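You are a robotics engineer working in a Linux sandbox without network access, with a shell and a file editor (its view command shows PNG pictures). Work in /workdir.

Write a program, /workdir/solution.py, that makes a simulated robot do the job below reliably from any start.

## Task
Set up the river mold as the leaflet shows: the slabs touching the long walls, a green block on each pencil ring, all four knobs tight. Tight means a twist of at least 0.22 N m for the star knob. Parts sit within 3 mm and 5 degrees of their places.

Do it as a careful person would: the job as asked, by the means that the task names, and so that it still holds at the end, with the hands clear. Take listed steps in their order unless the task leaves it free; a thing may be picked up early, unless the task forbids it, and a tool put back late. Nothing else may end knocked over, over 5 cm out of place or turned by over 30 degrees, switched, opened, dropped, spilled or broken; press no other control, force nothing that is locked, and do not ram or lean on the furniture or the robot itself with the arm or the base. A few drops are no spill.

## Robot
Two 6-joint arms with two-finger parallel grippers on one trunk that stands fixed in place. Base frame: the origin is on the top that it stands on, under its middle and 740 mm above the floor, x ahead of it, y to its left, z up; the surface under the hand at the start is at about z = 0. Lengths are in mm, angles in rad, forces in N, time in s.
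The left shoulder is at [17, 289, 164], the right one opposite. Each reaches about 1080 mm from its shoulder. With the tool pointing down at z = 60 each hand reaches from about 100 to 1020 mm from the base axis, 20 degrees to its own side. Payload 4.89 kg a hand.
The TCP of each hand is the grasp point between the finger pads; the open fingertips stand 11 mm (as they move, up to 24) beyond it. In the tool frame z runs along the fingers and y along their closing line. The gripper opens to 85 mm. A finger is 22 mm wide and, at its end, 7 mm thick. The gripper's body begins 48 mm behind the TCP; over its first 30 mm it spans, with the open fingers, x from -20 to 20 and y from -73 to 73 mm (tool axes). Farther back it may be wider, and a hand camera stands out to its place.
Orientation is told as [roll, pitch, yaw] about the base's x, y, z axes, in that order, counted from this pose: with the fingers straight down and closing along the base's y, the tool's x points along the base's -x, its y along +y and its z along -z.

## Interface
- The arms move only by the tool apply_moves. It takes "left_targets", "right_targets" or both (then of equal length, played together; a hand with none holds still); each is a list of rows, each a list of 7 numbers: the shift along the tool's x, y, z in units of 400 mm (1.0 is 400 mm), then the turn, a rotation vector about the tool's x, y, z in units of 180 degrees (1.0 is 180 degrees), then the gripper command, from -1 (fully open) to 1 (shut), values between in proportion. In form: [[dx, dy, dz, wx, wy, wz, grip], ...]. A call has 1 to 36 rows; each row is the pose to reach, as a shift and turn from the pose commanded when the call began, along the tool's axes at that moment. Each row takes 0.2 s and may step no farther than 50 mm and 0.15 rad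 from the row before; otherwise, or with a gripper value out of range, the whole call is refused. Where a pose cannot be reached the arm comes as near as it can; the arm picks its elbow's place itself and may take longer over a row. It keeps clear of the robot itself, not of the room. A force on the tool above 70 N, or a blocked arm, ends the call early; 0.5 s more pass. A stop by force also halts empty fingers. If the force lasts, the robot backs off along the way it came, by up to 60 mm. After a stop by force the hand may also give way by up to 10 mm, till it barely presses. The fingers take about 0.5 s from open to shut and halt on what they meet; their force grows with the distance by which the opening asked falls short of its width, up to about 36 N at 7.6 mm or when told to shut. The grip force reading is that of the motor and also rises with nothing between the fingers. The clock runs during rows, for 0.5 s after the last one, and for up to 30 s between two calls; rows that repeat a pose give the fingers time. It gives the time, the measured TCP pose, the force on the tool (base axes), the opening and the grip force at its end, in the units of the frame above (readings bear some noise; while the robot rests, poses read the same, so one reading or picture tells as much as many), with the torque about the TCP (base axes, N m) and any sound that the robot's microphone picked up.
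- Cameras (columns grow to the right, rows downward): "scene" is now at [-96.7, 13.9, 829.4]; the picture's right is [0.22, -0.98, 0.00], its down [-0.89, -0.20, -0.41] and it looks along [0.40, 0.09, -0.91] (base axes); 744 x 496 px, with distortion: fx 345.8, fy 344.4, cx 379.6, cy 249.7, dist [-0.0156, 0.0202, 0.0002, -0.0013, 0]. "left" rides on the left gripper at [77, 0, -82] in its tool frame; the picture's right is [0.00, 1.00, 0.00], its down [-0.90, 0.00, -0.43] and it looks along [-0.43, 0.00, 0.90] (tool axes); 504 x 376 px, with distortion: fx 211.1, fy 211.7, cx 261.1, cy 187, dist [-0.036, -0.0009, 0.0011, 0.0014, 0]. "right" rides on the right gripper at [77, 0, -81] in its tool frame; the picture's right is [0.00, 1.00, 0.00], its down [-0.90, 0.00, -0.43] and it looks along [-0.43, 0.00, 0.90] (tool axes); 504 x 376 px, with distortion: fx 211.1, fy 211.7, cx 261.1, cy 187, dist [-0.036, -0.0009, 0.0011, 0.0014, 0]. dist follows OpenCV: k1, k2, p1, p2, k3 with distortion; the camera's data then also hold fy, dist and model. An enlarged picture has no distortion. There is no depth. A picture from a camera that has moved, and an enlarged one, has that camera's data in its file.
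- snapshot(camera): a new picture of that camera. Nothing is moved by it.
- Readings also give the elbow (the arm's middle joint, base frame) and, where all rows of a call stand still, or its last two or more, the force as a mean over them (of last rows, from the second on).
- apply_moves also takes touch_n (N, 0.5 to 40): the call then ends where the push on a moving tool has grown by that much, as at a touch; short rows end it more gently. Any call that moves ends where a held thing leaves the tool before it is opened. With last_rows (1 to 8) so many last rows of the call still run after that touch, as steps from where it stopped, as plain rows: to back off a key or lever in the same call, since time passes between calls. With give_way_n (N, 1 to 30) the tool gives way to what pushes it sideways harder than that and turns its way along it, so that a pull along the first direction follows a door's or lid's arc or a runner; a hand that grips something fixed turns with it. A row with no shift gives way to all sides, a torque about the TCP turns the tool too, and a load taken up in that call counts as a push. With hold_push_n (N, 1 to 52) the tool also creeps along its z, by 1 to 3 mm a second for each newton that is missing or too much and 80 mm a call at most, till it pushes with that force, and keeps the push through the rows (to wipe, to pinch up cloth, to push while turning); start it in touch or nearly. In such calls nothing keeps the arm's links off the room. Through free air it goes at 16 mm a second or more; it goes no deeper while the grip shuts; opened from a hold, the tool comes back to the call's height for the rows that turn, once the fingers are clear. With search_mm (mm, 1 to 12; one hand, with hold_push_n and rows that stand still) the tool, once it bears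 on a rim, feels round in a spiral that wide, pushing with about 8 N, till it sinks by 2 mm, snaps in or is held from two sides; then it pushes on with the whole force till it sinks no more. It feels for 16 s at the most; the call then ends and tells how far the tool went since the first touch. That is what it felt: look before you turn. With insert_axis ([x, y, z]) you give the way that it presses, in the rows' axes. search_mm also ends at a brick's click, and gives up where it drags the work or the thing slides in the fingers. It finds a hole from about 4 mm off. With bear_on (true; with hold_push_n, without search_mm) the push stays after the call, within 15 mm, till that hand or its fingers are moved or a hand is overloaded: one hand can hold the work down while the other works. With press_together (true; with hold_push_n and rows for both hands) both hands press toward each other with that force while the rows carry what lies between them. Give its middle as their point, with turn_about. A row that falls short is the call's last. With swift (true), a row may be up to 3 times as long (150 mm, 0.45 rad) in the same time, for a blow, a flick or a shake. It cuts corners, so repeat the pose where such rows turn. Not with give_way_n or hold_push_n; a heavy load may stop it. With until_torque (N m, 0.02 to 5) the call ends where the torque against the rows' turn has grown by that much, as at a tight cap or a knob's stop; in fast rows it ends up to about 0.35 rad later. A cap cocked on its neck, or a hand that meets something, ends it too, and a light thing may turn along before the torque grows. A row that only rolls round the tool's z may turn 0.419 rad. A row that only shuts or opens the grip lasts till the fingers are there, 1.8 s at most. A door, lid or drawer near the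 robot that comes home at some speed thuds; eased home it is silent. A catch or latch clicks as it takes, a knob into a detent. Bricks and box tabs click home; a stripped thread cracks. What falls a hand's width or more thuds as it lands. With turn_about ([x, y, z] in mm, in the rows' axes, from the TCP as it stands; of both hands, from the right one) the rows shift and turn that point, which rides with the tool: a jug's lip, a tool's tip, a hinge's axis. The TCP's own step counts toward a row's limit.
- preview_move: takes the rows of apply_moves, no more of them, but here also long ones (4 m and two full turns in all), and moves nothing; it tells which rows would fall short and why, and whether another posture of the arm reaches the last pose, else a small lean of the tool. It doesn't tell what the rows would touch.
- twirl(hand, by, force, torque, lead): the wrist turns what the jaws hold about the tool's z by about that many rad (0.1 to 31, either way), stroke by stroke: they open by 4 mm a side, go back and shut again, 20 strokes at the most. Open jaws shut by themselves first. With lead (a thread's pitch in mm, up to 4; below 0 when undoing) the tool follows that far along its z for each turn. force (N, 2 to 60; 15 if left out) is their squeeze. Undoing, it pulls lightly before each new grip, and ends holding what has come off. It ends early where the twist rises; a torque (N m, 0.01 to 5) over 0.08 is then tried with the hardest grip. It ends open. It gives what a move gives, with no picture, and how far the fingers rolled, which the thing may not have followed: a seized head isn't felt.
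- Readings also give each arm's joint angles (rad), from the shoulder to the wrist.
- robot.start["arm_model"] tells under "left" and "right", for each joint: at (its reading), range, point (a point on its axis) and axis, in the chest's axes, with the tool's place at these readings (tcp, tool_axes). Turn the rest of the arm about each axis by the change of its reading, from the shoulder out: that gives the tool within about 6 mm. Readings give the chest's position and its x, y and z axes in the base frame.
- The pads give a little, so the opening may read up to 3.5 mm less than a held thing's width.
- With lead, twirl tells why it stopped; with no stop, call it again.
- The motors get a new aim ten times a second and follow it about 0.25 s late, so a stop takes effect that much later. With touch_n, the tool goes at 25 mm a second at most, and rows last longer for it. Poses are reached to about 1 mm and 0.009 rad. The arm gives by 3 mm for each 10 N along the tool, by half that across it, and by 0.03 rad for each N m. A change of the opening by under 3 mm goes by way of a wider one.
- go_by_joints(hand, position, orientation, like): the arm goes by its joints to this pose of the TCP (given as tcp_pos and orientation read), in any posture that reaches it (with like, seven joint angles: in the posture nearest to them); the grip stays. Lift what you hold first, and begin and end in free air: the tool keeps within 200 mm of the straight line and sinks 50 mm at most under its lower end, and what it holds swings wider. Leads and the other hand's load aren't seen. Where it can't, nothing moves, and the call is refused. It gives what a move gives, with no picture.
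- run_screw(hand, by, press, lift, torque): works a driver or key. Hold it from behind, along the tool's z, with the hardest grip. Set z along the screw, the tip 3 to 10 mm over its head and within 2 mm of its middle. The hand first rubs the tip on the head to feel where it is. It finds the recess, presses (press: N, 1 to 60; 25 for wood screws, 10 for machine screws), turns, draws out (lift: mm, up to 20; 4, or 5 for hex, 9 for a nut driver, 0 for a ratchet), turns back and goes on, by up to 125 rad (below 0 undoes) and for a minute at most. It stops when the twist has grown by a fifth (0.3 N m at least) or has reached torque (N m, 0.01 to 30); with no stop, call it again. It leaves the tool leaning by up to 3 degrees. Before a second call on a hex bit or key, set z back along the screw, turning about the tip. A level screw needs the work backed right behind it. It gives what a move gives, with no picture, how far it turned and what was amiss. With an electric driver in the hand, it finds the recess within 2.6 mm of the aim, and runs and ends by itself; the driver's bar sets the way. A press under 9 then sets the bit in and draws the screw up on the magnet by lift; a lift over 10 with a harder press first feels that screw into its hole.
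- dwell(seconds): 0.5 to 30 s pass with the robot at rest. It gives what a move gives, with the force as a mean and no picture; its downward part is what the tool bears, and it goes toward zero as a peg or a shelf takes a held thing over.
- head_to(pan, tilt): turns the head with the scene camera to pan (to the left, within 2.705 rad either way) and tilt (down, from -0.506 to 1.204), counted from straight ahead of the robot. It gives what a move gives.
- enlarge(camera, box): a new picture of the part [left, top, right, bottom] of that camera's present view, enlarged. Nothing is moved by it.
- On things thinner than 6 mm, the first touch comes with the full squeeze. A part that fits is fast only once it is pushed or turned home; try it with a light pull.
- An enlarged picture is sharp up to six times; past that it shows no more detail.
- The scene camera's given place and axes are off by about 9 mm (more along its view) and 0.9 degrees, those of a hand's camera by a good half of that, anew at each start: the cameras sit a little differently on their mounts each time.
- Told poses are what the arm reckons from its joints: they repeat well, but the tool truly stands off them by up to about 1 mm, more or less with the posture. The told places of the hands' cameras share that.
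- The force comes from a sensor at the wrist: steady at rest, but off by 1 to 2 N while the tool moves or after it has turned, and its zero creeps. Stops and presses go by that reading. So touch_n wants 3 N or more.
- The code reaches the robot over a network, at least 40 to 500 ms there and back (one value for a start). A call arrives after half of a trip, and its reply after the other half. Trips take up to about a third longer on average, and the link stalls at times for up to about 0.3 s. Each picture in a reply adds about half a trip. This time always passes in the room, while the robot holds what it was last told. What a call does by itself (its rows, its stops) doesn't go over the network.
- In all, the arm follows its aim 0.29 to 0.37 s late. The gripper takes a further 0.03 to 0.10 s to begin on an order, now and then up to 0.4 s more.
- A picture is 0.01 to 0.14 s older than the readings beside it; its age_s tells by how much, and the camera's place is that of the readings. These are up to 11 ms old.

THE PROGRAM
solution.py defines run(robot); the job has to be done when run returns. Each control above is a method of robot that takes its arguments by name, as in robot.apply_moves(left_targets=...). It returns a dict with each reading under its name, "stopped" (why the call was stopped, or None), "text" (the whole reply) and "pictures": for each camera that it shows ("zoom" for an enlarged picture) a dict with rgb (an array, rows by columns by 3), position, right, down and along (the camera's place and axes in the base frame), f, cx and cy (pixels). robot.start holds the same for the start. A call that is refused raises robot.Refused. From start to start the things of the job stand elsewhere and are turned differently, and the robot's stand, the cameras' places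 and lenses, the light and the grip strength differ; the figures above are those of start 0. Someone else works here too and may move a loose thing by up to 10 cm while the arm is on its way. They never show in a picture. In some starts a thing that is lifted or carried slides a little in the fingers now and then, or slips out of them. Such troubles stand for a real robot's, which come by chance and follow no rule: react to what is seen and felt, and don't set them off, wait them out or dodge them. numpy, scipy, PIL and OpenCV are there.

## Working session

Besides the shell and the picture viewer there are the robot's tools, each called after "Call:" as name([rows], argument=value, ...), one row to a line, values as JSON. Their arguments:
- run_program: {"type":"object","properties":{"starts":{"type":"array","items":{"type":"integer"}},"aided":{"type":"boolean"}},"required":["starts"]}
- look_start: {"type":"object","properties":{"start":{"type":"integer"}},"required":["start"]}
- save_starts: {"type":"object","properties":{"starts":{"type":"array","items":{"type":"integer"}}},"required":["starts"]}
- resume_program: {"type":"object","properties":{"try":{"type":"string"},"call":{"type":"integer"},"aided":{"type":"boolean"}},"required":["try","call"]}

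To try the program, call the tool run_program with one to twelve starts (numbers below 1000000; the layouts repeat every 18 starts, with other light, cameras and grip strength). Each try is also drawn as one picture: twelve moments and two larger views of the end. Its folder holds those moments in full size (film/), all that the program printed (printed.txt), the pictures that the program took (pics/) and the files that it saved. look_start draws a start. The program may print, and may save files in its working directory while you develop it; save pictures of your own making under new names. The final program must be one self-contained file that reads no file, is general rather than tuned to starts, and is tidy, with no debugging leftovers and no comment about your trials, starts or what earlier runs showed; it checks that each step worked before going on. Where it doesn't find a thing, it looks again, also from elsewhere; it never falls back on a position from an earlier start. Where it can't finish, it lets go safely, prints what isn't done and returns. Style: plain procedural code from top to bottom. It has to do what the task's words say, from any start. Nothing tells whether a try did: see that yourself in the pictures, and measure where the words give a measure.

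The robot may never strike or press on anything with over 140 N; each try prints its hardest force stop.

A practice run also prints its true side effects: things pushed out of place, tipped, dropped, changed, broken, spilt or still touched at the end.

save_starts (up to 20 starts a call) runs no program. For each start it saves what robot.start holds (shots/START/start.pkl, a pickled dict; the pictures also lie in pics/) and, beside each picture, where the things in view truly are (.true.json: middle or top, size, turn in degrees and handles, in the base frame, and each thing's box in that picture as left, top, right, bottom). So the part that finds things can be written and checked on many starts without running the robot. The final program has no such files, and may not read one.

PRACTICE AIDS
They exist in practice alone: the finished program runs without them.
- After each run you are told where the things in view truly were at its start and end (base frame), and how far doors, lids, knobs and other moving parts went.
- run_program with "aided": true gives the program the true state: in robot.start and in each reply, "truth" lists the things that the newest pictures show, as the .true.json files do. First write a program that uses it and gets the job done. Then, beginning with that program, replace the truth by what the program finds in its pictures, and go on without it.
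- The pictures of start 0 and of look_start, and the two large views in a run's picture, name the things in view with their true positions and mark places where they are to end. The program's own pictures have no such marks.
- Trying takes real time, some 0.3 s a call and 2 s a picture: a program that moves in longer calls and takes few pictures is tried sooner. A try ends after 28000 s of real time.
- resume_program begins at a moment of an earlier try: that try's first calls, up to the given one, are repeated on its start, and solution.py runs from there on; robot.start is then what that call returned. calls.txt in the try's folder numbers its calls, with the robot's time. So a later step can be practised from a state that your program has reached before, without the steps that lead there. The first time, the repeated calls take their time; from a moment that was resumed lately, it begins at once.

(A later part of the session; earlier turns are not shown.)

```bash
cd /workdir && cat src/d_scan.py src/e_begin.py
```

```text
# ---------------------------------------------------------------- keeping track of the loose parts

class Part:
    def __init__(self, kind, place):
        self.kind, self.frame = kind, place
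        self.seen_in, self.sharpness = 0, 0.0  # the last picture that showed it; pixels per mm behind its frame
        self.doubted = False  # whether the last picture that should have shown it didn't
        self.suspect = False  # whether it may have fallen over
        self.grooves = 0.0  # how surely a long wall's grooves are on the side that its frame says


def middle_of(part):
    return (part.frame @ part.kind.middle)[:3, 3]


def upright(part):
    return part.frame[2, 2] > 0.9999


def propped(part):
    """Whether a part leans or lies on something other than the bench."""
    return not any(abs((part.frame @ inv(lie))[2] - (0, 0, 1, 0)) @ (100, 100, 0, 1) < 2 for lie in part.kind.lies)


def loose(kind):
    return [part for part in job.loose if part.kind is kind]


def carried():
    return [Part(grip.part.kind, frame(job.aim[hand]) @ inv(grip.frame)) for hand, grip in job.grip.items() if grip]


def missing(kind):
    return COUNTS[kind.name] - sum(part.kind is kind for part in job.loose + job.placed + carried())


def open_bench(shot):
    """The picture without the studs, the leaflet, what the hands hold and all beyond the bench."""
    sheet = transform(job.leaflet @ shift(pitch=SHEET_PITCH), at_height(along_outline(SHEET, 400)[0], 0))
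    corners = job.bench.mean(0) + along_outline(rectangle(*np.ptp(job.bench, axis=0)), 400)[0]
    hidden = silhouette(shot, sheet, 3) | ~silhouette(shot, np.vstack([at_height(corners, z) for z in (0, 45)]))
    for stud in STUDS:
        hidden |= silhouette(shot, transform(job.plate, grid([-4, 4], [-4, 4], [PLATE_TOP, STUD_TOP]) + (*stud, 0)))
    return without(shot, hidden | shadow_of(shot, carried()))


def without_known(shot, but=None, colour=None):
    """The picture without the mold and the known parts. For a part that may lie on top of them,
    only those of its own colour are left out."""
    things = [part for part in job.placed + job.loose
              if part is not but and not part.doubted and colour in (None, part.kind.colour)]
    if colour in (None, "white"):
        things.append(Part(KIT["plate"], job.plate))
    return without(shot, shadow_of(shot, things))


def groove_contrast(shot, place):
    """How much darker a long wall's top is where its grooves should be than across from them."""
    spots = grid([x + step for x in (-GROOVE_X, GROOVE_X) for step in (-3, 0, 3)], [6.5, 7.5], [44])
    grooves, across = (project(shot, transform(place, spots * (1, side, 1))) for side in (-1, 1))
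    darker = np.log((sample(shot.rgb[..., 0], across) + 20) / (sample(shot.rgb[..., 0], grooves) + 20))
    return (darker * (sample(shot.seen, grooves) & sample(shot.seen, across))).mean()


def note(shot, part, place):
    """Takes over the place at which a picture shows a part, unless a much closer picture gave it."""
    sharpness = shot.f / apart(place, shot.told)
    part.seen_in, part.doubted = shot.number, False
    if sharpness < 0.7 * part.sharpness and apart(place, part.frame) < 5:
        return
    part.frame, part.sharpness = place, sharpness
    if part.kind.name == "long wall" and upright(part) and sharpness > 0.6:
        part.grooves += sharpness ** 2 * groove_contrast(shot, place)
        if part.grooves < 0:
            part.frame, part.grooves = place @ shift(yaw=np.pi), -part.grooves


def follow(shot, part):
    """Refines a known part's place; forgets the part where the picture shows bare bench instead."""
    shot = without_known(shot, part, part.kind.colour if propped(part) else None)
    in_view = judge(shot, part.kind, part.frame).in_view
    if in_view < 0.3:
        return
    place, share = fit_thing([shot], part.kind, part.frame)
    verdict = judge(shot, part.kind, place)
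    if share + verdict.lenient > 1.15 and verdict.lenient > 0.35:
        note(shot, part, place)
        return
    part.doubted = True
    covered = shadow_of(shot, [part], 1) & shot.seen
    if in_view > 0.6 and colours(shot)["bench"][covered].sum() > 0.8 * covered.sum():
        job.loose.remove(part)


def discover(shot, kind, fallen):
    """The places of the parts of this kind, upright or fallen, that the picture shows and that aren't known."""
    def coloured(shot):
        return ndimage.binary_opening(ndimage.binary_fill_holes(colours(shot)[kind.colour] * shot.seen > 0.5))

    whole, shot = shot, without_known(shot, colour=kind.colour if fallen else None)
    patches, _ = ndimage.label(coloured(whole if fallen else shot))
    lies, spread, least, in_view, ends = kind.lies[:1], LEVEL, 0.4, 0.65, 2
    if fallen:
        lies = [shift(z=z) @ lie for z in (0, 19, 38, 62) for lie in kind.lies]
        spread, least, in_view, ends = ASKEW, 0.2, 0.45 if kind.round else 0.35, 1
    for label in np.flatnonzero(np.bincount(patches[coloured(shot)]) > 1.2 * kind.length):
        for _ in range(4):
            place, score = max([best_place(shot, patches == label, kind, lie) for lie in lies],
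                               key=lambda found: found[1])
            if score < least:
                break
            place, share = fit_thing([shot], kind, place, spread, (8, 5, 3, 1.5))
            verdict = judge(shot, kind, place)
            if share + verdict.score < 1.35 or verdict.score < 0.5 or verdict.in_view < in_view or verdict.ends < ends:
                break
            if gap_to_surroundings(middle_of(Part(kind, place))[None, None]) > 0:
                yield place
            shot = without(shot, shadow_of(shot, [Part(kind, place)]))


def scan(shot):
    """Brings the list of loose parts up to date with a picture."""
    shot = open_bench(shot)
    for part in list(job.loose):
        follow(shot, part)
    for fallen, kind in product([False] + [True] * (job.upset and shot.camera in HANDS), map(KIT.get, COUNTS)):
        if not missing(kind) and (fallen or not any(part.doubted for part in loose(kind))):
            continue
        for place in discover(shot, kind, fallen):
            unseen = [part for part in loose(kind) if part.seen_in != shot.number and not fallen]
            moved = [part for part in unseen if part.doubted and apart(part.frame, place) < 120]
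            if moved or unseen and not missing(kind):
                job.loose.remove(min(moved or unseen, key=lambda part: apart(part.frame, place)))
            if missing(kind):
                job.loose.append(Part(kind, place))
                job.loose[-1].suspect = job.upset
                note(shot, job.loose[-1], place)


def survey(camera):
    shot = look(camera)
    scan(shot)
    return shot


def nearer_hand(spot):
    return "left" if spot[1] > job.plate[1, 3] + 120 else "right"


def whim(count):
    """Random costs that grow with each setback, so that what failed isn't just repeated."""
    return job.setbacks * job.chance.uniform(0, 1, count)


def viewpoint(hand, spot, distance, yaw):
    """A pose from which the hand's camera sees the spot, as steeply and as near to yaw as may be,
    and how unhandy it is."""
    turn, slant, more = grid(np.arange(-6, 6) * np.pi / 6, [-0.3, 0, 0.35, 0.7, 1.0], [0, -40, 60]).T
    hands = shift(*spot, pitch=slant, yaw=yaw + turn) @ shift(77 - 0.35 * (distance + more), 0, distance + more - 82)
    poses = pose_of(hands)
    sight = np.linspace(np.tile(spot, (len(poses), 1)), (hands @ MOUNT)[:, :3, 3], 12, axis=1)
    in_the_way = MAST + arm_links(hand, poses)[0][:5] + arm_links(OTHER[hand], PARK[OTHER[hand]][None])[0]
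    good = (clearance(hand, poses, 85, obstacles()) > 10) & (gap_to_capsules(sight, 0, in_the_way) > 25)
    costs = np.where(good & (poses[:, 2] > 75), 3 * abs(slant) + abs(turn) + abs(more) / 50, np.inf)
    costs += whim(len(costs))
    return poses[np.argmin(costs)], costs.min()


def view(spot, distance, yaw, hands=HANDS, take=survey):
    """A close picture of a spot, or None where no hand's camera gets there."""
    options = {hand: viewpoint(hand, spot, distance, yaw) for hand in hands}
    hand = min(hands, key=lambda hand: options[hand][1] + 4 * (hand != nearer_hand(spot)))
    if options[hand][1] == np.inf:
        return None
    park(OTHER[hand])
    return take(hand) if works(travel, hand, options[hand][0], 85) else None


def examine(part):
    """Finds from three sides how a part lies that may have fallen over; forgets it if it isn't there."""
    kind, middle = part.kind, middle_of(part)
    yaw = wrap(np.arctan2(part.frame[1, 0], part.frame[0, 0]), np.pi)
    shots = [view(middle, 160 + kind.length / 3, yaw + turn, take=look) for turn in (-1.57, 0, 1.57)]
    job.loose.remove(part)
    shots, fits, maps = [without_known(open_bench(shot), colour=kind.colour) for shot in shots if shot], [], obstacles()
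    lifts = middle[2] - (kind.lies @ kind.middle)[:, 2, 3]
    for shot, lie in product(shots, [*kind.lies, *(shift(z=lifts) @ kind.lies)[lifts > 8]]):
        guess, score = best_place(shot, shadow_of(shot, [part], 5), kind, lie)
        pivot = shift(*(guess @ kind.middle)[:3, 3])
        turns = np.arange(4 if kind.round else 1) * np.pi / 2 if score > 0.25 else []
        for turn, spread in product(turns, (LEVEL, ASKEW)):
            place = pivot @ shift(yaw=turn) @ inv(pivot) @ guess
            place, share = fit_thing(shots, kind, place, spread, (12, 8, 5, 3, 1.5))
            body = transform(place, kind.body)
            afloat = max(0, min(body[:, 2].min(), *gap_to_things(body[None], maps)) - 2)
            score = np.mean([judge(other, kind, place).score for other in shots])
            fits.append((share + score + 0.12 * (not propped(Part(kind, place))) - 0.03 * afloat, place))
    quality, part.frame = max(fits, key=lambda fit: fit[0], default=(0, None))
    if quality > 1.2:
        part.suspect, part.doubted, part.grooves = False, False, 0.0
        job.loose.append(part)


def search(kinds):
    """Looks closely wherever the bench hasn't been seen bare, until all parts of these kinds are known."""
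    axes = [np.arange(low + 25, high - 25, 5) for low, high in job.bench.T]
    cells = at_height(grid(*axes), 0)
    for yaw, berth in (0, 12), (1.5, -1), (-1.5, -1):  # at first it keeps away from known things
        doubt = 0.4 * (gap_to_surroundings(cells[:, None]) > 10)
        shots = [survey(hand) for hand in HANDS]
        for _ in range(10):
            for shot in filter(None, shots + [survey("scene")]):
                pixels, shot = project(shot, cells), without_known(open_bench(shot))
                seen = sample(shot.seen, pixels) & (doubt > 0)
                doubt[seen] = sample(colours(shot)["bench"], pixels[seen]) < 0.5
            if not any(map(missing, kinds)):
                return
            blind = (doubt * (gap_to_things(cells[:, None], obstacles()) > berth)).reshape(len(axes[0]), -1)
            shares = (cv2.GaussianBlur(blind, (0, 0), 4) + 3 * cv2.GaussianBlur(blind, (0, 0), 14)).ravel()
            if shares.max() < 0.1:
                break
            spot = cells[np.argmax(shares)]
            doubt[norm(cells - spot, axis=1) < 60] = 0
            shots = [view(spot, 280, yaw)]
        job.upset = True


def begin(robot):
    start = robot.start
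    vars(job).clear()
    vars(job).update(
        robot=robot, reply=start, lens=start["pictures"], pictures=0, loose=[], placed=[], blue={}, plate_for={},
        fix={camera: np.zeros(6) for camera in HANDS + ("scene",)}, grip=dict.fromkeys(HANDS), rings=[], upset=False,
        bias={hand: np.zeros(3) for hand in HANDS}, gap=dict.fromkeys(HANDS, 85.0), setbacks=0,
        bumps={hand: [] for hand in HANDS},
        base={hand: np.add(start["arm_model"][hand]["point"][0], start["chest position"]) for hand in HANDS})
    job.chance = np.random.default_rng(0)
    job.aim = {hand: measured(hand) for hand in HANDS}
    job.bench = np.array([job.base["right"][:2], job.base["left"][:2] + (400, 0)])  # until it is seen


def overview(slack):
    """Finds the bench, the plate and the leaflet with the head camera, turning the head if need be."""
    for pan, tilt in [(0.2, 1.12), (0, 1.2), (0.45, 1.0), (-0.2, 1.0)]:
        shot = look("scene")
        if works(find_bench, shot, slack) and (job.plate_for or works(find_plate, shot)) and works(find_leaflet, shot):
            return shot
        job.reply = job.robot.head_to(pan=pan, tilt=tilt)
        job.blue.clear()
    raise Trouble("the bench with the mold's plate can't be found")


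def get_bearings():
    for hand in HANDS:
        straight(hand, raised(job.aim[hand], max(0, 320 - job.aim[hand][2])))
        straight(hand, raised(PARK[hand], 20), rest=2)
    shot = overview(70)
    seen = job.plate
    for hand in ("right", "left"):
        if not any(works(calibrate, hand, height) for height in (0, 35, 70)):
            raise Trouble(f"the {hand} camera can't be calibrated")
    calibrate_scene(shot, seen)
    park("left")
    overview(25)
```

```bash
cd /workdir && cat src/f_pick.py
```

```text
# ---------------------------------------------------------------- picking up

PAD = 11.0  # from a finger's tip and sides to the middle of what it holds
CLOSE_UP_ERROR = 0.5  # how much too far ahead a hand's camera places what is right under the fingers


def grips(kind, lie, awkward):
    """The ways to hold a part that lies like this, in sets of one width and opening: the hand's frames
    in the part's frame and how unhandy each is. The awkward ones are narrow, shallow or far off its middle."""
    turns, pitches, offsets, bite = [0], np.arange(-3, 8 if kind.round else 6) * 0.15, [0], kind.bite
    if abs(lie[2, 2]) > 0.5 and kind.round:
        turns = np.arange(0, 6.2, LOBE) if kind.period else np.arange(0, 3.1, 0.26)
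    if lie[2, 2] < 0.5 and kind.round:  # at a slant, so that the wrist can turn it over
        pitches, offsets, bite = [-0.62, 0.95] + [0, 0.3] * awkward, [lie[0, 2] * (19 - kind.height / 2)], 26
    elif lie[2, 2] < 0.5:  # off its middle, so that the other hand can take it over
        offsets = np.array([-32, 32] + [-55, 55] * awkward) - kind.waist
    elif not kind.round:
        offsets = [0] + [-20, 20] * (not kind.waist) + [-79, -45, 45] * awkward
    turn, flip, pitch = grid(turns, [0, np.pi], pitches).T
    rim = along_outline(kind.outline, 600)[0]
    skin = transform(lie, np.vstack([at_height(rim, z) for z in np.linspace(0, kind.height, 3)]))
    for offset, play, less in grid(offsets, [10, 6][:1 + awkward], [0, 5][:1 + awkward]):
        x = kind.waist + offset
        if abs(x) + 5 > kind.length / 2:
            continue
        across = skin[abs(skin[:, 0] - x) < PAD, 1]
        z = less + np.maximum(skin[:, 2].max() - bite + PAD, PAD * (np.cos(pitch) + abs(np.sin(pitch))) + 3)
        frames = (inv(lie) @ shift(yaw=turn) @ shift(x, (across.min() + across.max()) / 2, z, 0, pitch, flip)
                  @ shift(z=finger_reach(np.ptp(across)) - PAD))
        slant = np.arccos(np.clip(frames[:, 2, 2], -1, 1)) if kind.round else abs(pitch)
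        costs = 6 * slant + abs(pitch) + 2 * (pitch < 0)
        yield frames, costs + abs(offset) / 10 + less + 10 - play, np.ptp(across), np.ptp(across) + play


def backed_off(poses, height):
    """Poses lifted a little and then drawn back along the fingers until they are that much higher."""
    up = frame(poses)[..., :3, 2]
    return raised(poses, 12) + np.concatenate([up * (height - 12) / up[..., 2:], 0 * up], -1)


def placing_pose(grip, place, maps):
    """The handiest pose that puts a gripped part at this place and lets go of it, or None."""
    kind = grip.part.kind
    step = 0.13 if kind.round else 2 * np.pi if kind.name == "long wall" else kind.period
    poses = pose_of(place @ shift(yaw=np.arange(0, 6.2, step)) @ grip.frame)
    room = np.min([clearance(grip.hand, raised(poses, up), grip.width + 6, maps) for up in (0, 50, 100)], axis=0)
    best = np.argmax(np.minimum(room, 6) - abs(poses[:, 5]) - 100 * (room < 1))
    return poses[best] if room[best] >= 1 else None


def possible_grips(parts, hands, awkward):
    """The grips for which there is room at these parts, the handiest first."""
    options = []
    for part in parts:
        kind, maps, near = part.kind, obstacles(part), nearer_hand(part.frame[:3, 3])
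        ways = [way for lie in kind.lies if (part.frame @ inv(lie))[2, 2] > 0.65 for way in grips(kind, lie, awkward)]
        for (frames, costs, width, gap), hand in product(ways, hands):
            poses = pose_of(part.frame @ frames)
            room = clearance(hand, poses, gap, maps)
            for up in (12, 40):
                k = np.flatnonzero(room > 2)
                if len(k):
                    room[k] = np.minimum(room[k], clearance(hand, backed_off(poses[k], kind.bite + up), gap, maps))
            twist = abs(wrap(poses[:, 5] - (job.aim[hand][5] if len(hands) == 1 else 0)))
            total = costs + 4 * (hand != near) + 0.5 * twist - 0.4 * np.minimum(room, 9) + whim(len(costs))
            options += [SimpleNamespace(part=part, hand=hand, frame=frames[k], width=width, gap=gap, cost=total[k],
                                        final=False) for k in np.flatnonzero(room > 2)]
    return sorted(options, key=lambda grip: grip.cost)


def choose_grip(parts, target, hands=HANDS):
    """The handiest grip on one of the parts, or None. It is final if it can also put the part at its target."""
    fallback = []
    for awkward in (False, True):
        options = possible_grips(parts, hands, awkward)
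        for grip in [grip for grip in options if upright(grip.part) and abs(grip.frame[0, 3]) < 42][:30]:
            if target is not None:
                place = job.plate_for[grip.hand] @ target
                grip.final = placing_pose(grip, place, obstacles(grip.part)) is not None
            if grip.final:
                return grip
        fallback += options[:1]
    return fallback[0] if fallback else None


def check_hold(grip, shot, slack):
    """Makes sure by sight that the load hasn't slid far in the fingers."""
    kind = grip.part.kind
    edges, least = list(kind.edges), 0.2 if kind.colour == "black" else 0.5
    if kind.colour == "white":  # what is behind it may be as white
        edges[0], least = SimpleNamespace(**{**vars(edges[0]), "look": "changes"}), 0
    pads, held = inv(camera_frame(shot)) @ frame(job.aim[grip.hand]) @ shift(z=-12), shift(z=12) @ inv(grip.frame)
    (x, _, z, _, pitch, _), share = fit_edges([shot], edges, lambda slide, _: pads @ frame(slide) @ held,
                                              (3, 0.5, 4, 0.005, 0.07, 0.005), (8, 6, 4, 3, 2, 1.5))
    ahead = x + 0.9 * z * kind.round  # a small part is seen at a slant
    limits = (4.5 if kind.name == "short wall" else 3, 8, 0.1)
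    if share < least / slack or (np.abs([ahead, z, pitch]) > np.multiply(limits, slack)).any():
        raise Trouble(f"the {kind.name} has slid in the fingers")


def expect(part, shot):
    if shot and (part.doubted or part not in job.loose):
        if part in job.loose:
            job.loose.remove(part)
        raise Trouble(f"the {part.kind.name} isn't where it was")


def pick_up(grip):
    """Lines the fingers up over the part by sight, grips it and lifts it off the bench."""
    part, hand, name, height = grip.part, grip.hand, grip.part.kind.name, grip.part.kind.bite + 12
    park(OTHER[hand])
    travel(hand, backed_off(pose_of(part.frame @ grip.frame), height), grip.gap)
    for _ in range(3):
        expect(part, survey(hand))
        pose = pose_of(part.frame @ grip.frame)
        above = backed_off(pose, height)
        if norm((above - job.aim[hand])[:3]) < 1.5:
            break
        travel(hand, above)
    straight(hand, raised(pose, 12), pose, step=5, rest=2, touch_n=8)
    if job.aim[hand][2] > pose[2] + 3:
        part.suspect = True
        raise Trouble(f"the fingers met something on their way to the {name}")
    set_gap(hand, 0)
    width = opening(hand)
    if abs(width - grip.width) > 3:
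        set_gap(hand, max(grip.gap, width + 6))
        part.suspect = True
        raise Trouble(f"the fingers shut to {width} mm, which isn't the {name}'s width")
    look(hand)
    miss = pose_of(inv(frame(pose)) @ frame(job.aim[hand])) * (1, 0, 1, 0, 1, 0)  # the fingers undo the rest
    grip.frame, job.grip[hand] = grip.frame @ frame(miss) @ shift(x=CLOSE_UP_ERROR), grip
    job.loose.remove(part)
    if not straight(hand, raised(pose, 12), above, step=12) or not holds(hand):
        raise Trouble(f"the {name} didn't come up with the hand")


def read_grooves(wall, hand):
    """Makes sure of the side that a long wall's grooves are on."""
    for x in (-100, 100):
        if wall.grooves < 0.2:
            expect(wall, view(transform(wall.frame, [(x, 0, 44)])[0], 150, job.aim[hand][5], [hand]))
    if wall.grooves < 0.2:
        raise Trouble("the long wall's grooves can't be made out")


def drag_free(part):
    """Draws a part that is too hemmed in to be gripped into the open, with the shut fingers on its top."""
    body, maps = transform(part.frame, part.kind.body), obstacles(part)
    low, high = body[:, 2].min(), body[:, 2].max()
    x, y, _ = middle_of(part)
    ways = at_height(np.vstack([circle(far, corners=24) for far in (35, 70, 120)]), 0)
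    swept = np.linspace(0 * ways, ways, 9)[:, :, None] + body * (1, 1, 0)
    points = swept.reshape(-1, 1, 3)
    gaps = np.minimum(gap_to_things(points, {top: maps[top] for top in maps if top > low + 5}),
                      gap_to_surroundings(points) - 12).reshape(swept.shape[:3])
    rubs = (gaps <= 0).mean(2)
    costs = 20 * (rubs.max(0) - rubs[0]) + np.exp(-gaps[-1] / 25).mean(1) + norm(ways, axis=1) / 1000
    options = []
    for hand, k, yaw in product(HANDS, np.argsort(costs)[:8], np.arange(-6, 6) * np.pi / 6):
        pose, way = np.r_[x, y, high + finger_reach(0), 0, 0, yaw], np.r_[ways[k], 0, 0, 0]
        if clearance(hand, np.linspace(pose, pose + way, 6), 0, maps).min() > 3:
            options.append((costs[k] + 0.02 * abs(yaw) + 0.02 * whim(None), hand, pose, way))
    if not options:
        return
    _, hand, pose, way = min(options, key=lambda option: option[0])
    park(OTHER[hand])
    travel(hand, raised(pose, 20), 0)
    if abs(lower(hand, pose, 6)) < 6:
        straight(hand, job.aim[hand] + way, step=5, hold_push_n=8)
        job.aim[hand], part.frame = measured(hand), frame(way) @ part.frame
    straight(hand, raised(job.aim[hand], 50), step=15, rest=2)


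def make_room(parts):
    """A grip on something that hems these parts in. Failing that, one of them is dragged out."""
    wanted = KDTree(np.vstack([transform(part.frame, part.kind.body) for part in parts]))
    near = [part for part in job.loose if wanted.query(transform(part.frame, part.kind.body))[0].min() < 25]
    grip = choose_grip(near, None)
    if grip:
        return grip
    for part in near:
        part.suspect = True
    drag_free(job.chance.choice(parts))
    raise Trouble(f"a {parts[0].kind.name} was hemmed in")


def fetch(kind, target):
    """Picks up a part of this kind, first one that lies on top of things, or else what is in the fingers' way."""
    if missing(kind):
        search([kind])
    for part in [part for part in job.loose if part.suspect]:
        examine(part)
    parts = [part for part in loose(kind) if propped(part)] or loose(kind)
    if not parts:
        raise Trouble(f"no {kind.name} is to be found")
    grip = choose_grip(parts, target)
    if not grip:
        grip, target = make_room(parts), None
    part, hand = grip.part, grip.hand
    part.sharpness, yaw = 0.0, pose_of(part.frame @ grip.frame)[5]
    expect(part, view(middle_of(part), 190 + part.kind.length / 5, yaw, [hand]))
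    if part.kind.name == "long wall" and upright(part):
        read_grooves(part, hand)
    grip = choose_grip([part], target, [hand])
    if not grip:
        raise Trouble(f"no room to grip a {kind.name}")
    pick_up(grip)
    return grip


# ---------------------------------------------------------------- putting down for a better grip

def let_go(grip, place, parts):
    set_gap(grip.hand, grip.width + 6)
    job.grip[grip.hand], grip.part.frame = None, place
    parts.append(grip.part)


def bare_place(grip):
    """A free and handy place on the bench for the load, as nearly upright as the grip allows."""
    kind, hand, maps = grip.part.kind, grip.hand, obstacles()
    x, y, yaw = grid(*[np.arange(low + 60, high - 60, 18) for low, high in job.bench.T], np.arange(0, 6.2, 0.39)).T
    handy = job.plate[:2, 3] + (40, 290 if hand == "left" else -290) + job.chance.uniform(-60, 60, 2)
    spins = shift(yaw=np.arange(7 if kind.round else 1) * LOBE)
    lies = np.array([max(lie @ spins, key=lambda spun: (spun @ grip.frame)[2, 2]) for lie in kind.lies])
    for lie in lies[(lies @ grip.frame)[:, 2, 2] > 0.45]:
        places = shift(x, y, yaw=yaw) @ lie
        poses, room = pose_of(places @ grip.frame), np.zeros(len(places))
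        for some in np.array_split(np.arange(len(places)), 50):
            points = transform(places[some], kind.body[::2]) * (1, 1, 0)
            room[some] = np.minimum(gap_to_things(points, maps), gap_to_surroundings(points) - 20)
        twist = abs(abs(poses[:, 5]) - 1.6 * (lie[2, 2] < 0.5))  # a lying part may be needed from its other end
        costs = norm(poses[:, :2] - handy, axis=1) / 15 + 3 * twist - np.minimum(room, 35) + 3 * whim(len(room))
        order = np.argsort(costs + 1000 * (room < 8))[:np.count_nonzero(room >= 8)]
        ways = (poses, None), (raised(poses, 45), grip), (backed_off(poses, 60), None)
        for good in np.array_split(order, 100):
            for way, load in ways:
                good = good[clearance(hand, way[good], grip.gap, maps, load) > 4] if len(good) else good
            if len(good):
                return places[good[0]]
    raise Trouble(f"no free place for the {kind.name}")


def put_down(grip):
    part, hand = grip.part, grip.hand
    park(OTHER[hand])
    survey("scene")
    place = bare_place(grip)
    pose = pose_of(place @ grip.frame)
    travel(hand, raised(pose, 28 + part.kind.length / 10))
    look(hand)
    if lower(hand, pose, 6 if part.kind.round else 12, 3) > part.kind.bite + 3:
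        raise Trouble(f"something is in the way of the {part.kind.name}")
    let_go(grip, place, job.loose)
    part.suspect = not upright(part)
    straight(hand, raised(job.aim[hand], 12), backed_off(pose, 60), step=15, rest=2)


def meeting(grip, held):
    """The poses of the giving and of the taking hand at which a part can pass from one grip to the other."""
    giver, taker, maps = grip.hand, OTHER[grip.hand], obstacles()
    x, y, z, roll, yaw = grid([-60, 40], np.arange(-350, 351, 100), [110, 170], np.arange(1, 8, 2) * np.pi / 4,
                              np.arange(12) * np.pi / 6).T
    places = shift(job.plate[0, 3] + x, job.plate[1, 3] + y, z, roll, 0, yaw) @ inv(grip.part.kind.middle)
    gives, takes = places @ grip.frame, places @ held
    spread = (gives - takes)[:, 1, 2] * (1 if giver == "left" else -1)
    good = (gives[:, 2, 2] > 0.45) & (takes[:, 2, 2] > 0.45) & (spread > 0.9)
    gives, takes = pose_of(gives[good]), pose_of(takes[good])
    for k in np.argsort(norm(gives[:, :3] - job.aim[giver][:3], axis=1) + gives[:, 2] - 300 * spread[good]):
        give, take = gives[k], takes[k]
        gaps = [gaps_round(giver, give[None], 85, maps, grip, PARK[taker])]
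        for hand, pose, other in (giver, give, take), (taker, take, give):
            way = drawn_back(pose, np.linspace(0, 140, 8))
            gaps += [clearance(hand, way, 85, maps), gaps_round(hand, way[-1:], 85, maps, None, other)]
        if min(gap.min() for gap in gaps) > 15:
            return give, take
    raise Trouble(f"no room to pass the {grip.part.kind.name} to the other hand")


def drawn_back(pose, by=140):
    return pose_of(frame(pose) @ shift(z=by))


def hand_over(grip):
    """Passes a long part that had fallen over to the other hand, which holds it a quarter turn more upright."""
    kind, giver, taker = grip.part.kind, grip.hand, OTHER[grip.hand]
    fingers = KDTree(transform(grip.frame, gripper_points(grip.width + 16)))
    lie = kind.lies[1 if grip.frame[2, 2] < -0.5 else 0]
    ways = [(cost, held, width) for frames, costs, width, _ in grips(kind, lie, True)
            for held, cost in zip(frames, costs)
            if fingers.query(transform(held, gripper_points(width + 25)))[0].min() > 12]
    if not ways:
        raise Trouble(f"no room for the other hand on the {kind.name}")
    _, held, width = min(ways, key=lambda way: way[0] - way[1][0, 0] * grip.frame[0, 0])
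    give, take = meeting(grip, held)
    travel(giver, give)
    check_hold(grip, look(giver), 3)
    travel(taker, drawn_back(take), min(width + 25, 85))
    look(taker)
    if straight(taker, drawn_back(take, 50)) and straight(taker, take, step=5, touch_n=10):
        set_gap(taker, 0)
    if abs(opening(taker) - width) > 4:
        set_gap(taker, min(width + 25, 85))
        straight(taker, drawn_back(take), step=20)
        raise Trouble(f"the other hand didn't get hold of the {kind.name}")
    set_gap(giver, grip.width + 16)
    job.grip = {giver: None, taker: grip}
    grip.hand, grip.frame, grip.width, grip.gap = taker, held, width, width + 10
    straight(giver, drawn_back(give), step=20, rest=2)
```

```bash
cd /workdir && cat src/g_place.py src/h_run.py; cat tools/x6.py; cat tools/dev.py
```

```text
# ---------------------------------------------------------------- putting parts in their places

def placed(*names):
    return [part for part in job.placed if part.kind.name in names]


def rings_on(slab_frame):
    return [slab_frame @ shift(*ring, KIT["slab"].height) for ring in RINGS]


def slabs_only(shot):
    """The picture without the walls' tops and the blocks, which hide the slabs' edges."""
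    tops = [silhouette(shot, transform(wall.frame, at_height(wall.kind.outline, wall.kind.height)), 1)
            for wall in placed("long wall", "short wall")]
    return without(shot, np.any(tops, axis=0) | shadow_of(shot, placed("block") + carried(), 1))


def nearest_ring(shot, place):
    """The pencil ring nearest to a place, as this picture shows it."""
    slab = min(placed("slab"), key=lambda slab: apart(slab.frame, place))
    seen, _ = fit_thing([slabs_only(shot)], slab.kind, slab.frame, (2, 2, 0.2, 0.001, 0.001, 0.005), (4, 2, 1.5))
    return min(rings_on(seen), key=lambda ring: apart(ring, place))


def off_ring(shot, block):
    """How far from its ring a picture shows a block."""
    block.frame, share = fit_thing([shot], block.kind, block.frame, reaches=(8, 5, 3, 1.5))
    return apart(block.frame, nearest_ring(shot, block.frame)) if share > 0.4 else np.inf


def line_up(hand, pose):
    """Takes the hand to a pose just below it, as exactly as the arm can."""
    for _ in range(3):
        straight(hand, pose, step=5, rest=2, touch_n=8)
        shot = look(hand)
        if norm(difference(pose, job.aim[hand])[[0, 1, 5]] * (1, 1, 80)) < 0.6:
            break
    return shot


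def plate_error(shot):
    """How far from where this arm reckons it the picture shows the plate."""
    plate = job.plate_for[shot.camera]
    seen, share = fit_thing([without(shot, shadow_of(shot, job.placed + carried()))], KIT["plate"], plate,
                            (2, 2, 0.5, 0.001, 0.001, 0.002), (4, 2, 1.5))
    return (seen - plate)[:2, 3] * (share > 0.5)


def feel_in(hand, force):
    """Presses the load onto the rim that it bears on and feels round for the way in."""
    down = -(frame(job.aim[hand]) @ TOOL)[2, :3]
    play(hand, [job.aim[hand]] * 8, hold_push_n=force, search_mm=5, insert_axis=down.tolist())
    job.aim[hand] = measured(hand)


def insert(grip, place):
    """Lowers the load into its place. Tells how far above it the hand came to bear."""
    hand, kind = grip.hand, grip.part.kind
    pose, force = placing_pose(grip, place, obstacles()), 6 if kind.round else 14
    if pose is None:
        raise Trouble(f"no room to put the {kind.name} in")
    travel(hand, raised(pose, kind.depth + 28))
    shot = look(hand)
    if kind.name == "short wall":
        pose[:2] += plate_error(shot)
    if kind.name == "block":  # this picture and the one after the slab's push both count
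        pose[:2] += 0.6 * (nearest_ring(shot, place) - place)[:2, 3]
    pose[:2] += (0, 1.4, -1.4)[job.misses % 3] * place[:2, 0]
    check_hold(grip, line_up(hand, raised(pose, kind.depth + 14)), 1 + job.setbacks // 3)
    height = lower(hand, pose, force)
    if height > max(3, kind.depth - 14):
        feel_in(hand, force)
        if job.aim[hand][2] - pose[2] < height - 1.5:
            height = lower(hand, np.r_[job.aim[hand][:2], pose[2:]], force)
    if not -7 < height < (3 if kind.round else 10):
        job.misses += 1
        raise Trouble(f"the {kind.name} doesn't go in")
    return height


def feel_top(hand, part):
    """Presses on a part's middle with the shut fingers. Tells how much higher than expected its top is."""
    top = transform(part.frame, [(0, 0, part.kind.height + finger_reach(0))])[0]
    pose = np.r_[top, 0, 0, job.aim[hand][5]]
    travel(hand, raised(pose, 18), 0)
    height = lower(hand, pose, 10)
    straight(hand, raised(pose, 50), rest=2)
    return height


def take_back(grip, reason):
    """Grips a part again that doesn't sit right, so that it is taken out and put in anew."""
    pose = pose_of(grip.part.frame @ grip.frame)
    travel(grip.hand, raised(pose, 35), grip.width + 8)
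    lower(grip.hand, pose, 8, 0)
    set_gap(grip.hand, 0)
    job.placed.remove(grip.part)
    job.grip[grip.hand] = grip
    raise Trouble(reason)


def push_slab(hand, slab, place):
    """Pushes a slab to its wall with the shut fingers in the river. Tells whether it touches the wall."""
    x, y, turn = grid([0, 6], np.arange(-40, -27), np.arange(-1, 3) * np.pi / 2 + 0.22).T
    poses = pose_of(slab.frame @ shift(x, y, 12 + finger_reach(0), yaw=turn))
    room = clearance(hand, poses, 0, obstacles())
    best = np.argmax(np.minimum(room, 4) - 0.3 * abs(wrap(poses[:, 5] - job.aim[hand][5])))
    if room[best] < 1:
        return False
    start, ahead = poses[best], np.r_[place[:3, 1], 0, 0, 0]
    travel(hand, raised(start, 25), 0)
    look(hand)
    straight(hand, raised(start, 14), start, step=5, touch_n=8)
    met = job.aim[hand][2] < start[2] + 4 and not straight(hand, start + 42 * ahead, step=3, touch_n=14)
    straight(hand, job.aim[hand] - 5 * met * ahead, raised(job.aim[hand] - 5 * met * ahead, 40), step=10)
    travel(hand, pose_of(frame(raised(job.aim[hand], 80)) @ shift(x=-20)), 85)
    shot = slabs_only(look(hand))
    slab.frame, share = max([fit_thing([shot], slab.kind, place @ shift(y=-short)) for short in (0, 6, 12, 18)],
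                            key=lambda fit: fit[1])
    _, y, _, _, _, yaw = pose_of(inv(place) @ slab.frame)
    return met and share > 0.4 and y > -1.2 and abs(yaw) < 0.015


def twist_reached(text):
    """The twist at which a twirl says that it ended."""
    slipped = re.search(r"at about ([0-9.]+) N m", text)
    return TWIST if "torque asked" in text else float(slipped[1]) if slipped else 0.0


def tighten(grip, place):
    """Screws a knob down from the top of its stud. If it doesn't get tight there, it is taken off again."""
    hand, knob = grip.hand, grip.part
    pose = np.r_[place[:2, 3], THREAD_START + 4 + finger_reach(grip.width), 0, 0, job.aim[hand][5]]
    travel(hand, raised(pose, 35), grip.width + 10)
    line_up(hand, raised(pose, 22))
    lower(hand, pose, 8, 0)
    for _ in range(7):
        job.reply = job.robot.twirl(hand=hand, by=31, force=15, torque=TWIST, lead=PITCH)
        job.aim[hand], job.gap[hand] = measured(hand), opening(hand)
        tight = twist_reached(job.reply["text"]) > 0.8 * TWIST
        if tight:
            break
        if job.aim[hand][2] < pose[2] - 5:
            straight(hand, raised(job.aim[hand], 3), rest=2)
    straight(hand, raised(job.aim[hand], 50), rest=2)
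    knob.frame = shift(z=BAR_TOP - knob.frame[2, 3]) @ knob.frame
    if feel_top(hand, knob) < 3 and tight:
        return
    travel(hand, raised(pose, 35), grip.width + 10)
    lower(hand, raised(pose, -4), 8, 0)
    for _ in range(4):
        job.reply = job.robot.twirl(hand=hand, by=-31, force=30, lead=-PITCH)
        job.aim[hand], job.gap[hand] = measured(hand), opening(hand)
        if opening(hand) < grip.width + 3:
            job.placed.remove(knob)
            grip.frame, job.grip[hand], job.gap[hand] = shift(z=4 + finger_reach(grip.width)), grip, 0
            break
    raise Trouble("a knob doesn't get tight")


def install(grip, target):
    """Puts the load in its place on the plate and checks that it sits as it should."""
    hand, part, name = grip.hand, grip.part, grip.part.kind.name
    place = job.plate_for[hand] @ target
    height = insert(grip, place)
    turn = pose_of(inv(place) @ frame(job.aim[hand]) @ inv(grip.frame))[5]
    let_go(grip, place @ shift(yaw=turn), job.placed)
    straight(hand, raised(job.aim[hand], 10), raised(job.aim[hand], 70), step=15, rest=2)
    if height > 2 and not part.kind.round and feel_top(hand, part) > 2.5:
        take_back(grip, f"the {name} isn't right down")
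    if name == "slab":
        if not any(push_slab(hand, part, place @ shift(y=SLAB_PUSH)) for _ in range(3)):
            raise Trouble("the slab doesn't touch its wall")
        job.rings += rings_on(inv(job.plate_for[hand]) @ part.frame)
    if name == "block" and off_ring(look(hand), part) > min(2.1 + 0.2 * job.setbacks, 2.8):
        take_back(grip, "the block isn't on its ring")
    if name == "knob":
        tighten(grip, place)


# ---------------------------------------------------------------- the job

def rings_to_redo():
    """The rings whose blocks have been moved since they were set. These blocks count as loose again."""
    for block, ring in zip(placed("block"), job.rings[::-1]):
        shot = view(middle_of(block), 150, 0, take=look)
        if shot and off_ring(shot, block) > 2.9:
            job.placed.remove(block)
            job.loose.append(block)
            block.suspect = True
            yield ring


def steps():
    """What goes where on the plate, in the leaflet's order."""
    for yaw in (np.pi, 0):
        yield "long wall", shift(yaw=yaw) @ shift(0, 85, PLATE_TOP)
    for x in (GROOVE_X, -GROOVE_X):
        yield "short wall", shift(x, 0, PLATE_TOP, yaw=np.pi / 2)
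    for yaw in (np.pi, 0):
        yield "slab", shift(yaw=yaw) @ shift(0, 43.5 - SLAB_PUSH, PLATE_TOP)
    for ring in chain(job.rings[::-1], rings_to_redo()):
        yield "block", ring
    for x in (70, -70):
        yield "bar", shift(x, 0, WALL_TOP, yaw=np.pi / 2)
    for x, y in STUDS[::-1]:
        yield "knob", shift(x, y, THREAD_START)


def get_clear(hand):
    """Lifts the hand straight out of the mold, or takes it off the bench by the roomiest way."""
    pose = job.aim[hand]
    if (abs(transform(inv(job.plate), [pose[:3]])[0, :2]) < (165, 110)).all():
        goal = raised(pose, 170 - pose[2])
    else:
        goals = np.array([way(pose, z - pose[2]) for z in (100, 70) for way in (backed_off, raised)])
        goal = goals[np.argmax(np.minimum(clearance(hand, goals, opening(hand), obstacles()), 3))]
    if goal[2] > pose[2] + 12 and not straight(hand, raised(pose, 12), goal, step=5, rest=2, touch_n=30):
        straight(hand, goal, step=5, rest=2, touch_n=30)
    if job.grip[hand] and not holds(hand):
        job.grip[hand] = None


def free_hands():
    """After a setback: takes the hands clear and puts down what they hold."""
    for hand in HANDS:
        get_clear(hand)
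    for hand in HANDS:
        if job.grip[hand]:
            put_down(job.grip[hand])


def set_up(kind, target):
    """Gets one part to its place, beginning anew after each setback."""
    job.setbacks, job.misses, count = 0, 0, len(job.placed)
    for _ in range(16):
        try:
            if job.setbacks:
                free_hands()
            grip = fetch(kind, target)
            if grip.final:
                return install(grip, target)
            if grip.frame[2, 2] < 0.3 and not grip.part.kind.round:
                hand_over(grip)
            put_down(grip)
        except (Trouble, job.robot.Refused) as trouble:
            print(f"Setback: {trouble}")
            job.setbacks, job.upset = job.setbacks + 1, True
            if len(job.placed) > count:
                break
    raise Trouble(f"a {kind.name} can't be put in its place")


def leave(hand):
    """Lets go of a load on whatever is right below it, and parks the hand."""
    if job.grip[hand]:
        straight(hand, raised(job.aim[hand], 20 - job.aim[hand][2]), step=5, touch_n=8)
        let_go(job.grip[hand], frame(job.aim[hand]) @ inv(job.grip[hand].frame), job.loose)
        get_clear(hand)
    park(hand)


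def stand_clear():
    works(free_hands)
    for hand in HANDS:
        works(leave, hand)


def run(robot):
    begin(robot)
    done = []
    try:
        get_bearings()
        search([KIT[name] for name in COUNTS])
        for name, target in steps():
            set_up(KIT[name], target)
            done = list(job.placed)
    except (Trouble, robot.Refused) as trouble:
        print(f"Stopped: {trouble}")
    finally:
        stand_clear()
    to_do = Counter(COUNTS) - Counter(part.kind.name for part in done if part in job.placed)
    print("Not in place: " + ", ".join(to_do.elements()) if to_do else "The mold is set up.")


# recovery test: lets go of parts early in some carries
DICE = []; DROP = [None]
_fetch = fetch
def fetch(kind, target):
    if not DICE: DICE.append(np.random.default_rng(int(abs(job.fix['left'][0]) * 1e4)))
    grip = _fetch(kind, target)
    if grip.final and job.setbacks < 2 and DICE[0].random() < 0.45:
        DROP[0] = DICE[0].choice([4, 4, 5, 5, 6])
    return grip
_play, _rows_for = play, rows_for
def rows_for(hand, path):
    rows = _rows_for(hand, path)
    for row in rows[DROP[0]:] if DROP[0] else []:
        row[6] = 1 - (job.grip[hand].width + 8) / 42.4
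    return rows
def play(hand, path, **options):
    if not DROP[0] or len(path) < DROP[0] + 1:
        DROP[0] = None
        return _play(hand, path, **options)
    _play(hand, (path + path[-1:] * 3)[:DROP[0] + 3], **options)
    print('TIP', job.grip[hand].part.kind.name, DROP[0], pp(job.aim[hand])); DROP[0] = None
    set_gap(hand, 0); job.stopped = 'let go on purpose'
    return False
def tighten(grip, place):
    pass
_set_up = set_up
def set_up(kind, target):
    try:
        _set_up(kind, target)
    except Trouble:
        job.setbacks = 0
        for hand, yaw in (('right', -1.5), ('right', 0), ('right', 1.5), ('left', 0)):
            view(job.plate[:3, 3] + (0, 0, 30), 300, yaw, [hand], take=look)
        raise
_search = search
def search(kinds):
    if getattr(DEV, 'searches', 0) > 1: raise Trouble('given up')
    _search(kinds)
    DEV.searches = getattr(DEV, 'searches', 0) + 1 if any(map(missing, kinds)) and not loose(kinds[0]) else 0


# ---- development hooks
import pickle, time, copy, traceback
np.set_printoptions(suppress=True, precision=2, linewidth=200)
LOG = []; DEV = SimpleNamespace(tag='', truth=[], calls=0, depth=0)
def _by(): return [f.name for f in traceback.extract_stack() if f.name in globals() and f.name not in ('run', 'play', 'straight', '_by', 'look', 'f', 'survey')]
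class Rec:
    def __init__(s, r): s.r = r; s.start = r.start; s.Refused = r.Refused
    def __getattr__(s, n):
        def f(**k):
            r = getattr(s.r, n)(**k); DEV.calls += 1
            if 'truth' in r: DEV.truth = r['truth']
            extra = [l for l in r['text'].split('\n') if not l.startswith(('left_', 'right_', 'chest', 'head', 'clock', 'taken', 'left joints', 'right joints'))]
            extra = ' | '.join(extra).replace("the force on the tool changed by as much as was asked; the commanded pose now lies on the row's line, as far along as the tool got", 'TOUCH')
            if n not in ('snapshot', 'enlarge'):
                h = k.get('hand') or ('left' if 'left_targets' in k else 'right')
                print('   %s%d t=%s %s %s' % ('[' if extra else '.', DEV.calls, r.get('clock'), h[0], '>'.join(_by()[-2:])), pp(r[h + '_tcp_pos'] + r[h + '_orientation']).round(1), 'F', r[h + '_wrist_force'], 'T', r[h + '_torque'], 'w', r[h + '_grip_width'], extra[:400])
            return r
        return f
def _plain(x):
    if isinstance(x, Part): return SimpleNamespace(part=True, **{k: (v.name if k == 'kind' else _plain(v)) for k, v in vars(x).items()})
    if isinstance(x, list): return [_plain(v) for v in x]
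    if isinstance(x, dict): return {k: _plain(v) for k, v in x.items() if k not in ('robot', 'lens', 'pictures_', 'truth')}
    if isinstance(x, SimpleNamespace): return SimpleNamespace(**_plain(vars(x)))
    return copy.deepcopy(x)
def state():
    return _plain(vars(job) | {'reply': {k: v for k, v in job.reply.items() if k != 'pictures'}})
_look = look
def look(camera, *a, **k):
    aim = job.aim[camera].copy() if camera in HANDS else None
    s = _look(camera, *a, **k)
    c = copy.copy(s); c.rgb = np.uint8(np.clip(s.rgb + .5, 0, 255)); c.mixes = {}; c.colours = {}
    drift = None if aim is None else difference(aim, job.aim[camera])
    print('   .%d look#%d' % (DEV.calls, len(LOG)), camera, '>'.join(_by()[-2:]), '' if aim is None else pp(drift))
    with open('log.pkl', 'ab') as file: pickle.dump(dict(shot=c, job=state(), truth=DEV.truth, tag=DEV.tag, call=DEV.calls, by=_by(), drift=drift), file)
    LOG.append(0)
    return s
def pp(T):
    p = pose_of(T) if np.ndim(T) == 2 else np.array(T); return np.r_[p[:3], np.degrees(p[3:])]
_pick_up = pick_up
def pick_up(grip):
    DEV.tag = grip.part.kind.name
    print('PICK', DEV.tag, grip.hand, pp(grip.part.frame), 'grip', pp(grip.frame), 'gap', round(grip.gap, 1), 'final', grip.final, 'grooves', round(grip.part.grooves, 2), 'loose', len(job.loose), 't', job.reply['clock'])
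    return _pick_up(grip)
import sys
def _watch(name, show):
    """Prints some of a function's local values when it ends."""
    f = globals()[name]
    def g(*a, **k):
        box = {}
        def prof(fr, ev, arg):
            if ev == 'call' and fr.f_code is f.__code__: box['f'] = fr; sys.setprofile(None)
        sys.setprofile(prof)
        try: return f(*a, **k)
        finally:
            sys.setprofile(None)
            try: print(name.upper(), *eval(show, {**globals(), **box['f'].f_locals}))
            except Exception as e: print(name.upper(), '?', repr(e))
    globals()[name] = g
_watch('check_hold', "(kind.name, np.round([x, z, np.degrees(pitch), ahead, share], 2))")
_watch('plate_error', "((seen - plate)[:2, 3], round(share, 2))")
_watch('insert', "(kind.name, round(height, 1))")
_watch('feel_top', "(part.kind.name, round(height, 1))")
_watch('push_slab', "(met, pp(inv(place) @ slab.frame), round(share, 2))")
_off_ring = off_ring
def off_ring(shot, block):
    d = _off_ring(shot, block); print('OFF_RING', round(d, 2)); return d
_watch('examine', "(kind.name, round(quality, 2), pp(part.frame @ kind.middle) if fits else middle)")
_watch('put_down', "(part.kind.name, pp(place), pp(pose))")
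def resume(path, index):
    """Takes the state logged with a picture."""
    file = open(path, 'rb'); e = pickle.load(file)
    e = e[index] if isinstance(e, list) else [e, *[pickle.load(file) for _ in range(index)]][-1]
    def back(x):
        if getattr(x, 'part', None) is True:
            p = Part(KIT[x.kind], x.frame); vars(p).update({k: v for k, v in vars(x).items() if k not in ('kind', 'part')}); return p
        if isinstance(x, SimpleNamespace): return SimpleNamespace(**back(vars(x)))
        if isinstance(x, list): return [back(v) for v in x]
        if isinstance(x, dict): return {k: back(v) for k, v in x.items()}
        return x
    vars(job).update(back(e['job'])); DEV.calls = e['call']
_run = run
def run(robot):
    import sys
    t0 = time.time(); c0 = time.process_time(); out = sys.stdout; sys.stdout = open('log.txt', 'w', buffering=1)
    try: _run(Rec(robot))
    except BaseException: traceback.print_exc(file=sys.stdout, limit=-5)
    finally:
        import resource
        print('real', round(time.time() - t0), 'cpu', round(time.process_time() - c0), 'pictures', len(LOG), 'MB', resource.getrusage(resource.RUSAGE_SELF).ru_maxrss // 1024)
        sys.stdout.close(); sys.stdout = out; print(''.join(l[:160].rstrip() + '\n' for i, l in enumerate(open('log.txt').readlines()[::-1]) if i < 2 or l.startswith('Setback'))[:400])
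```

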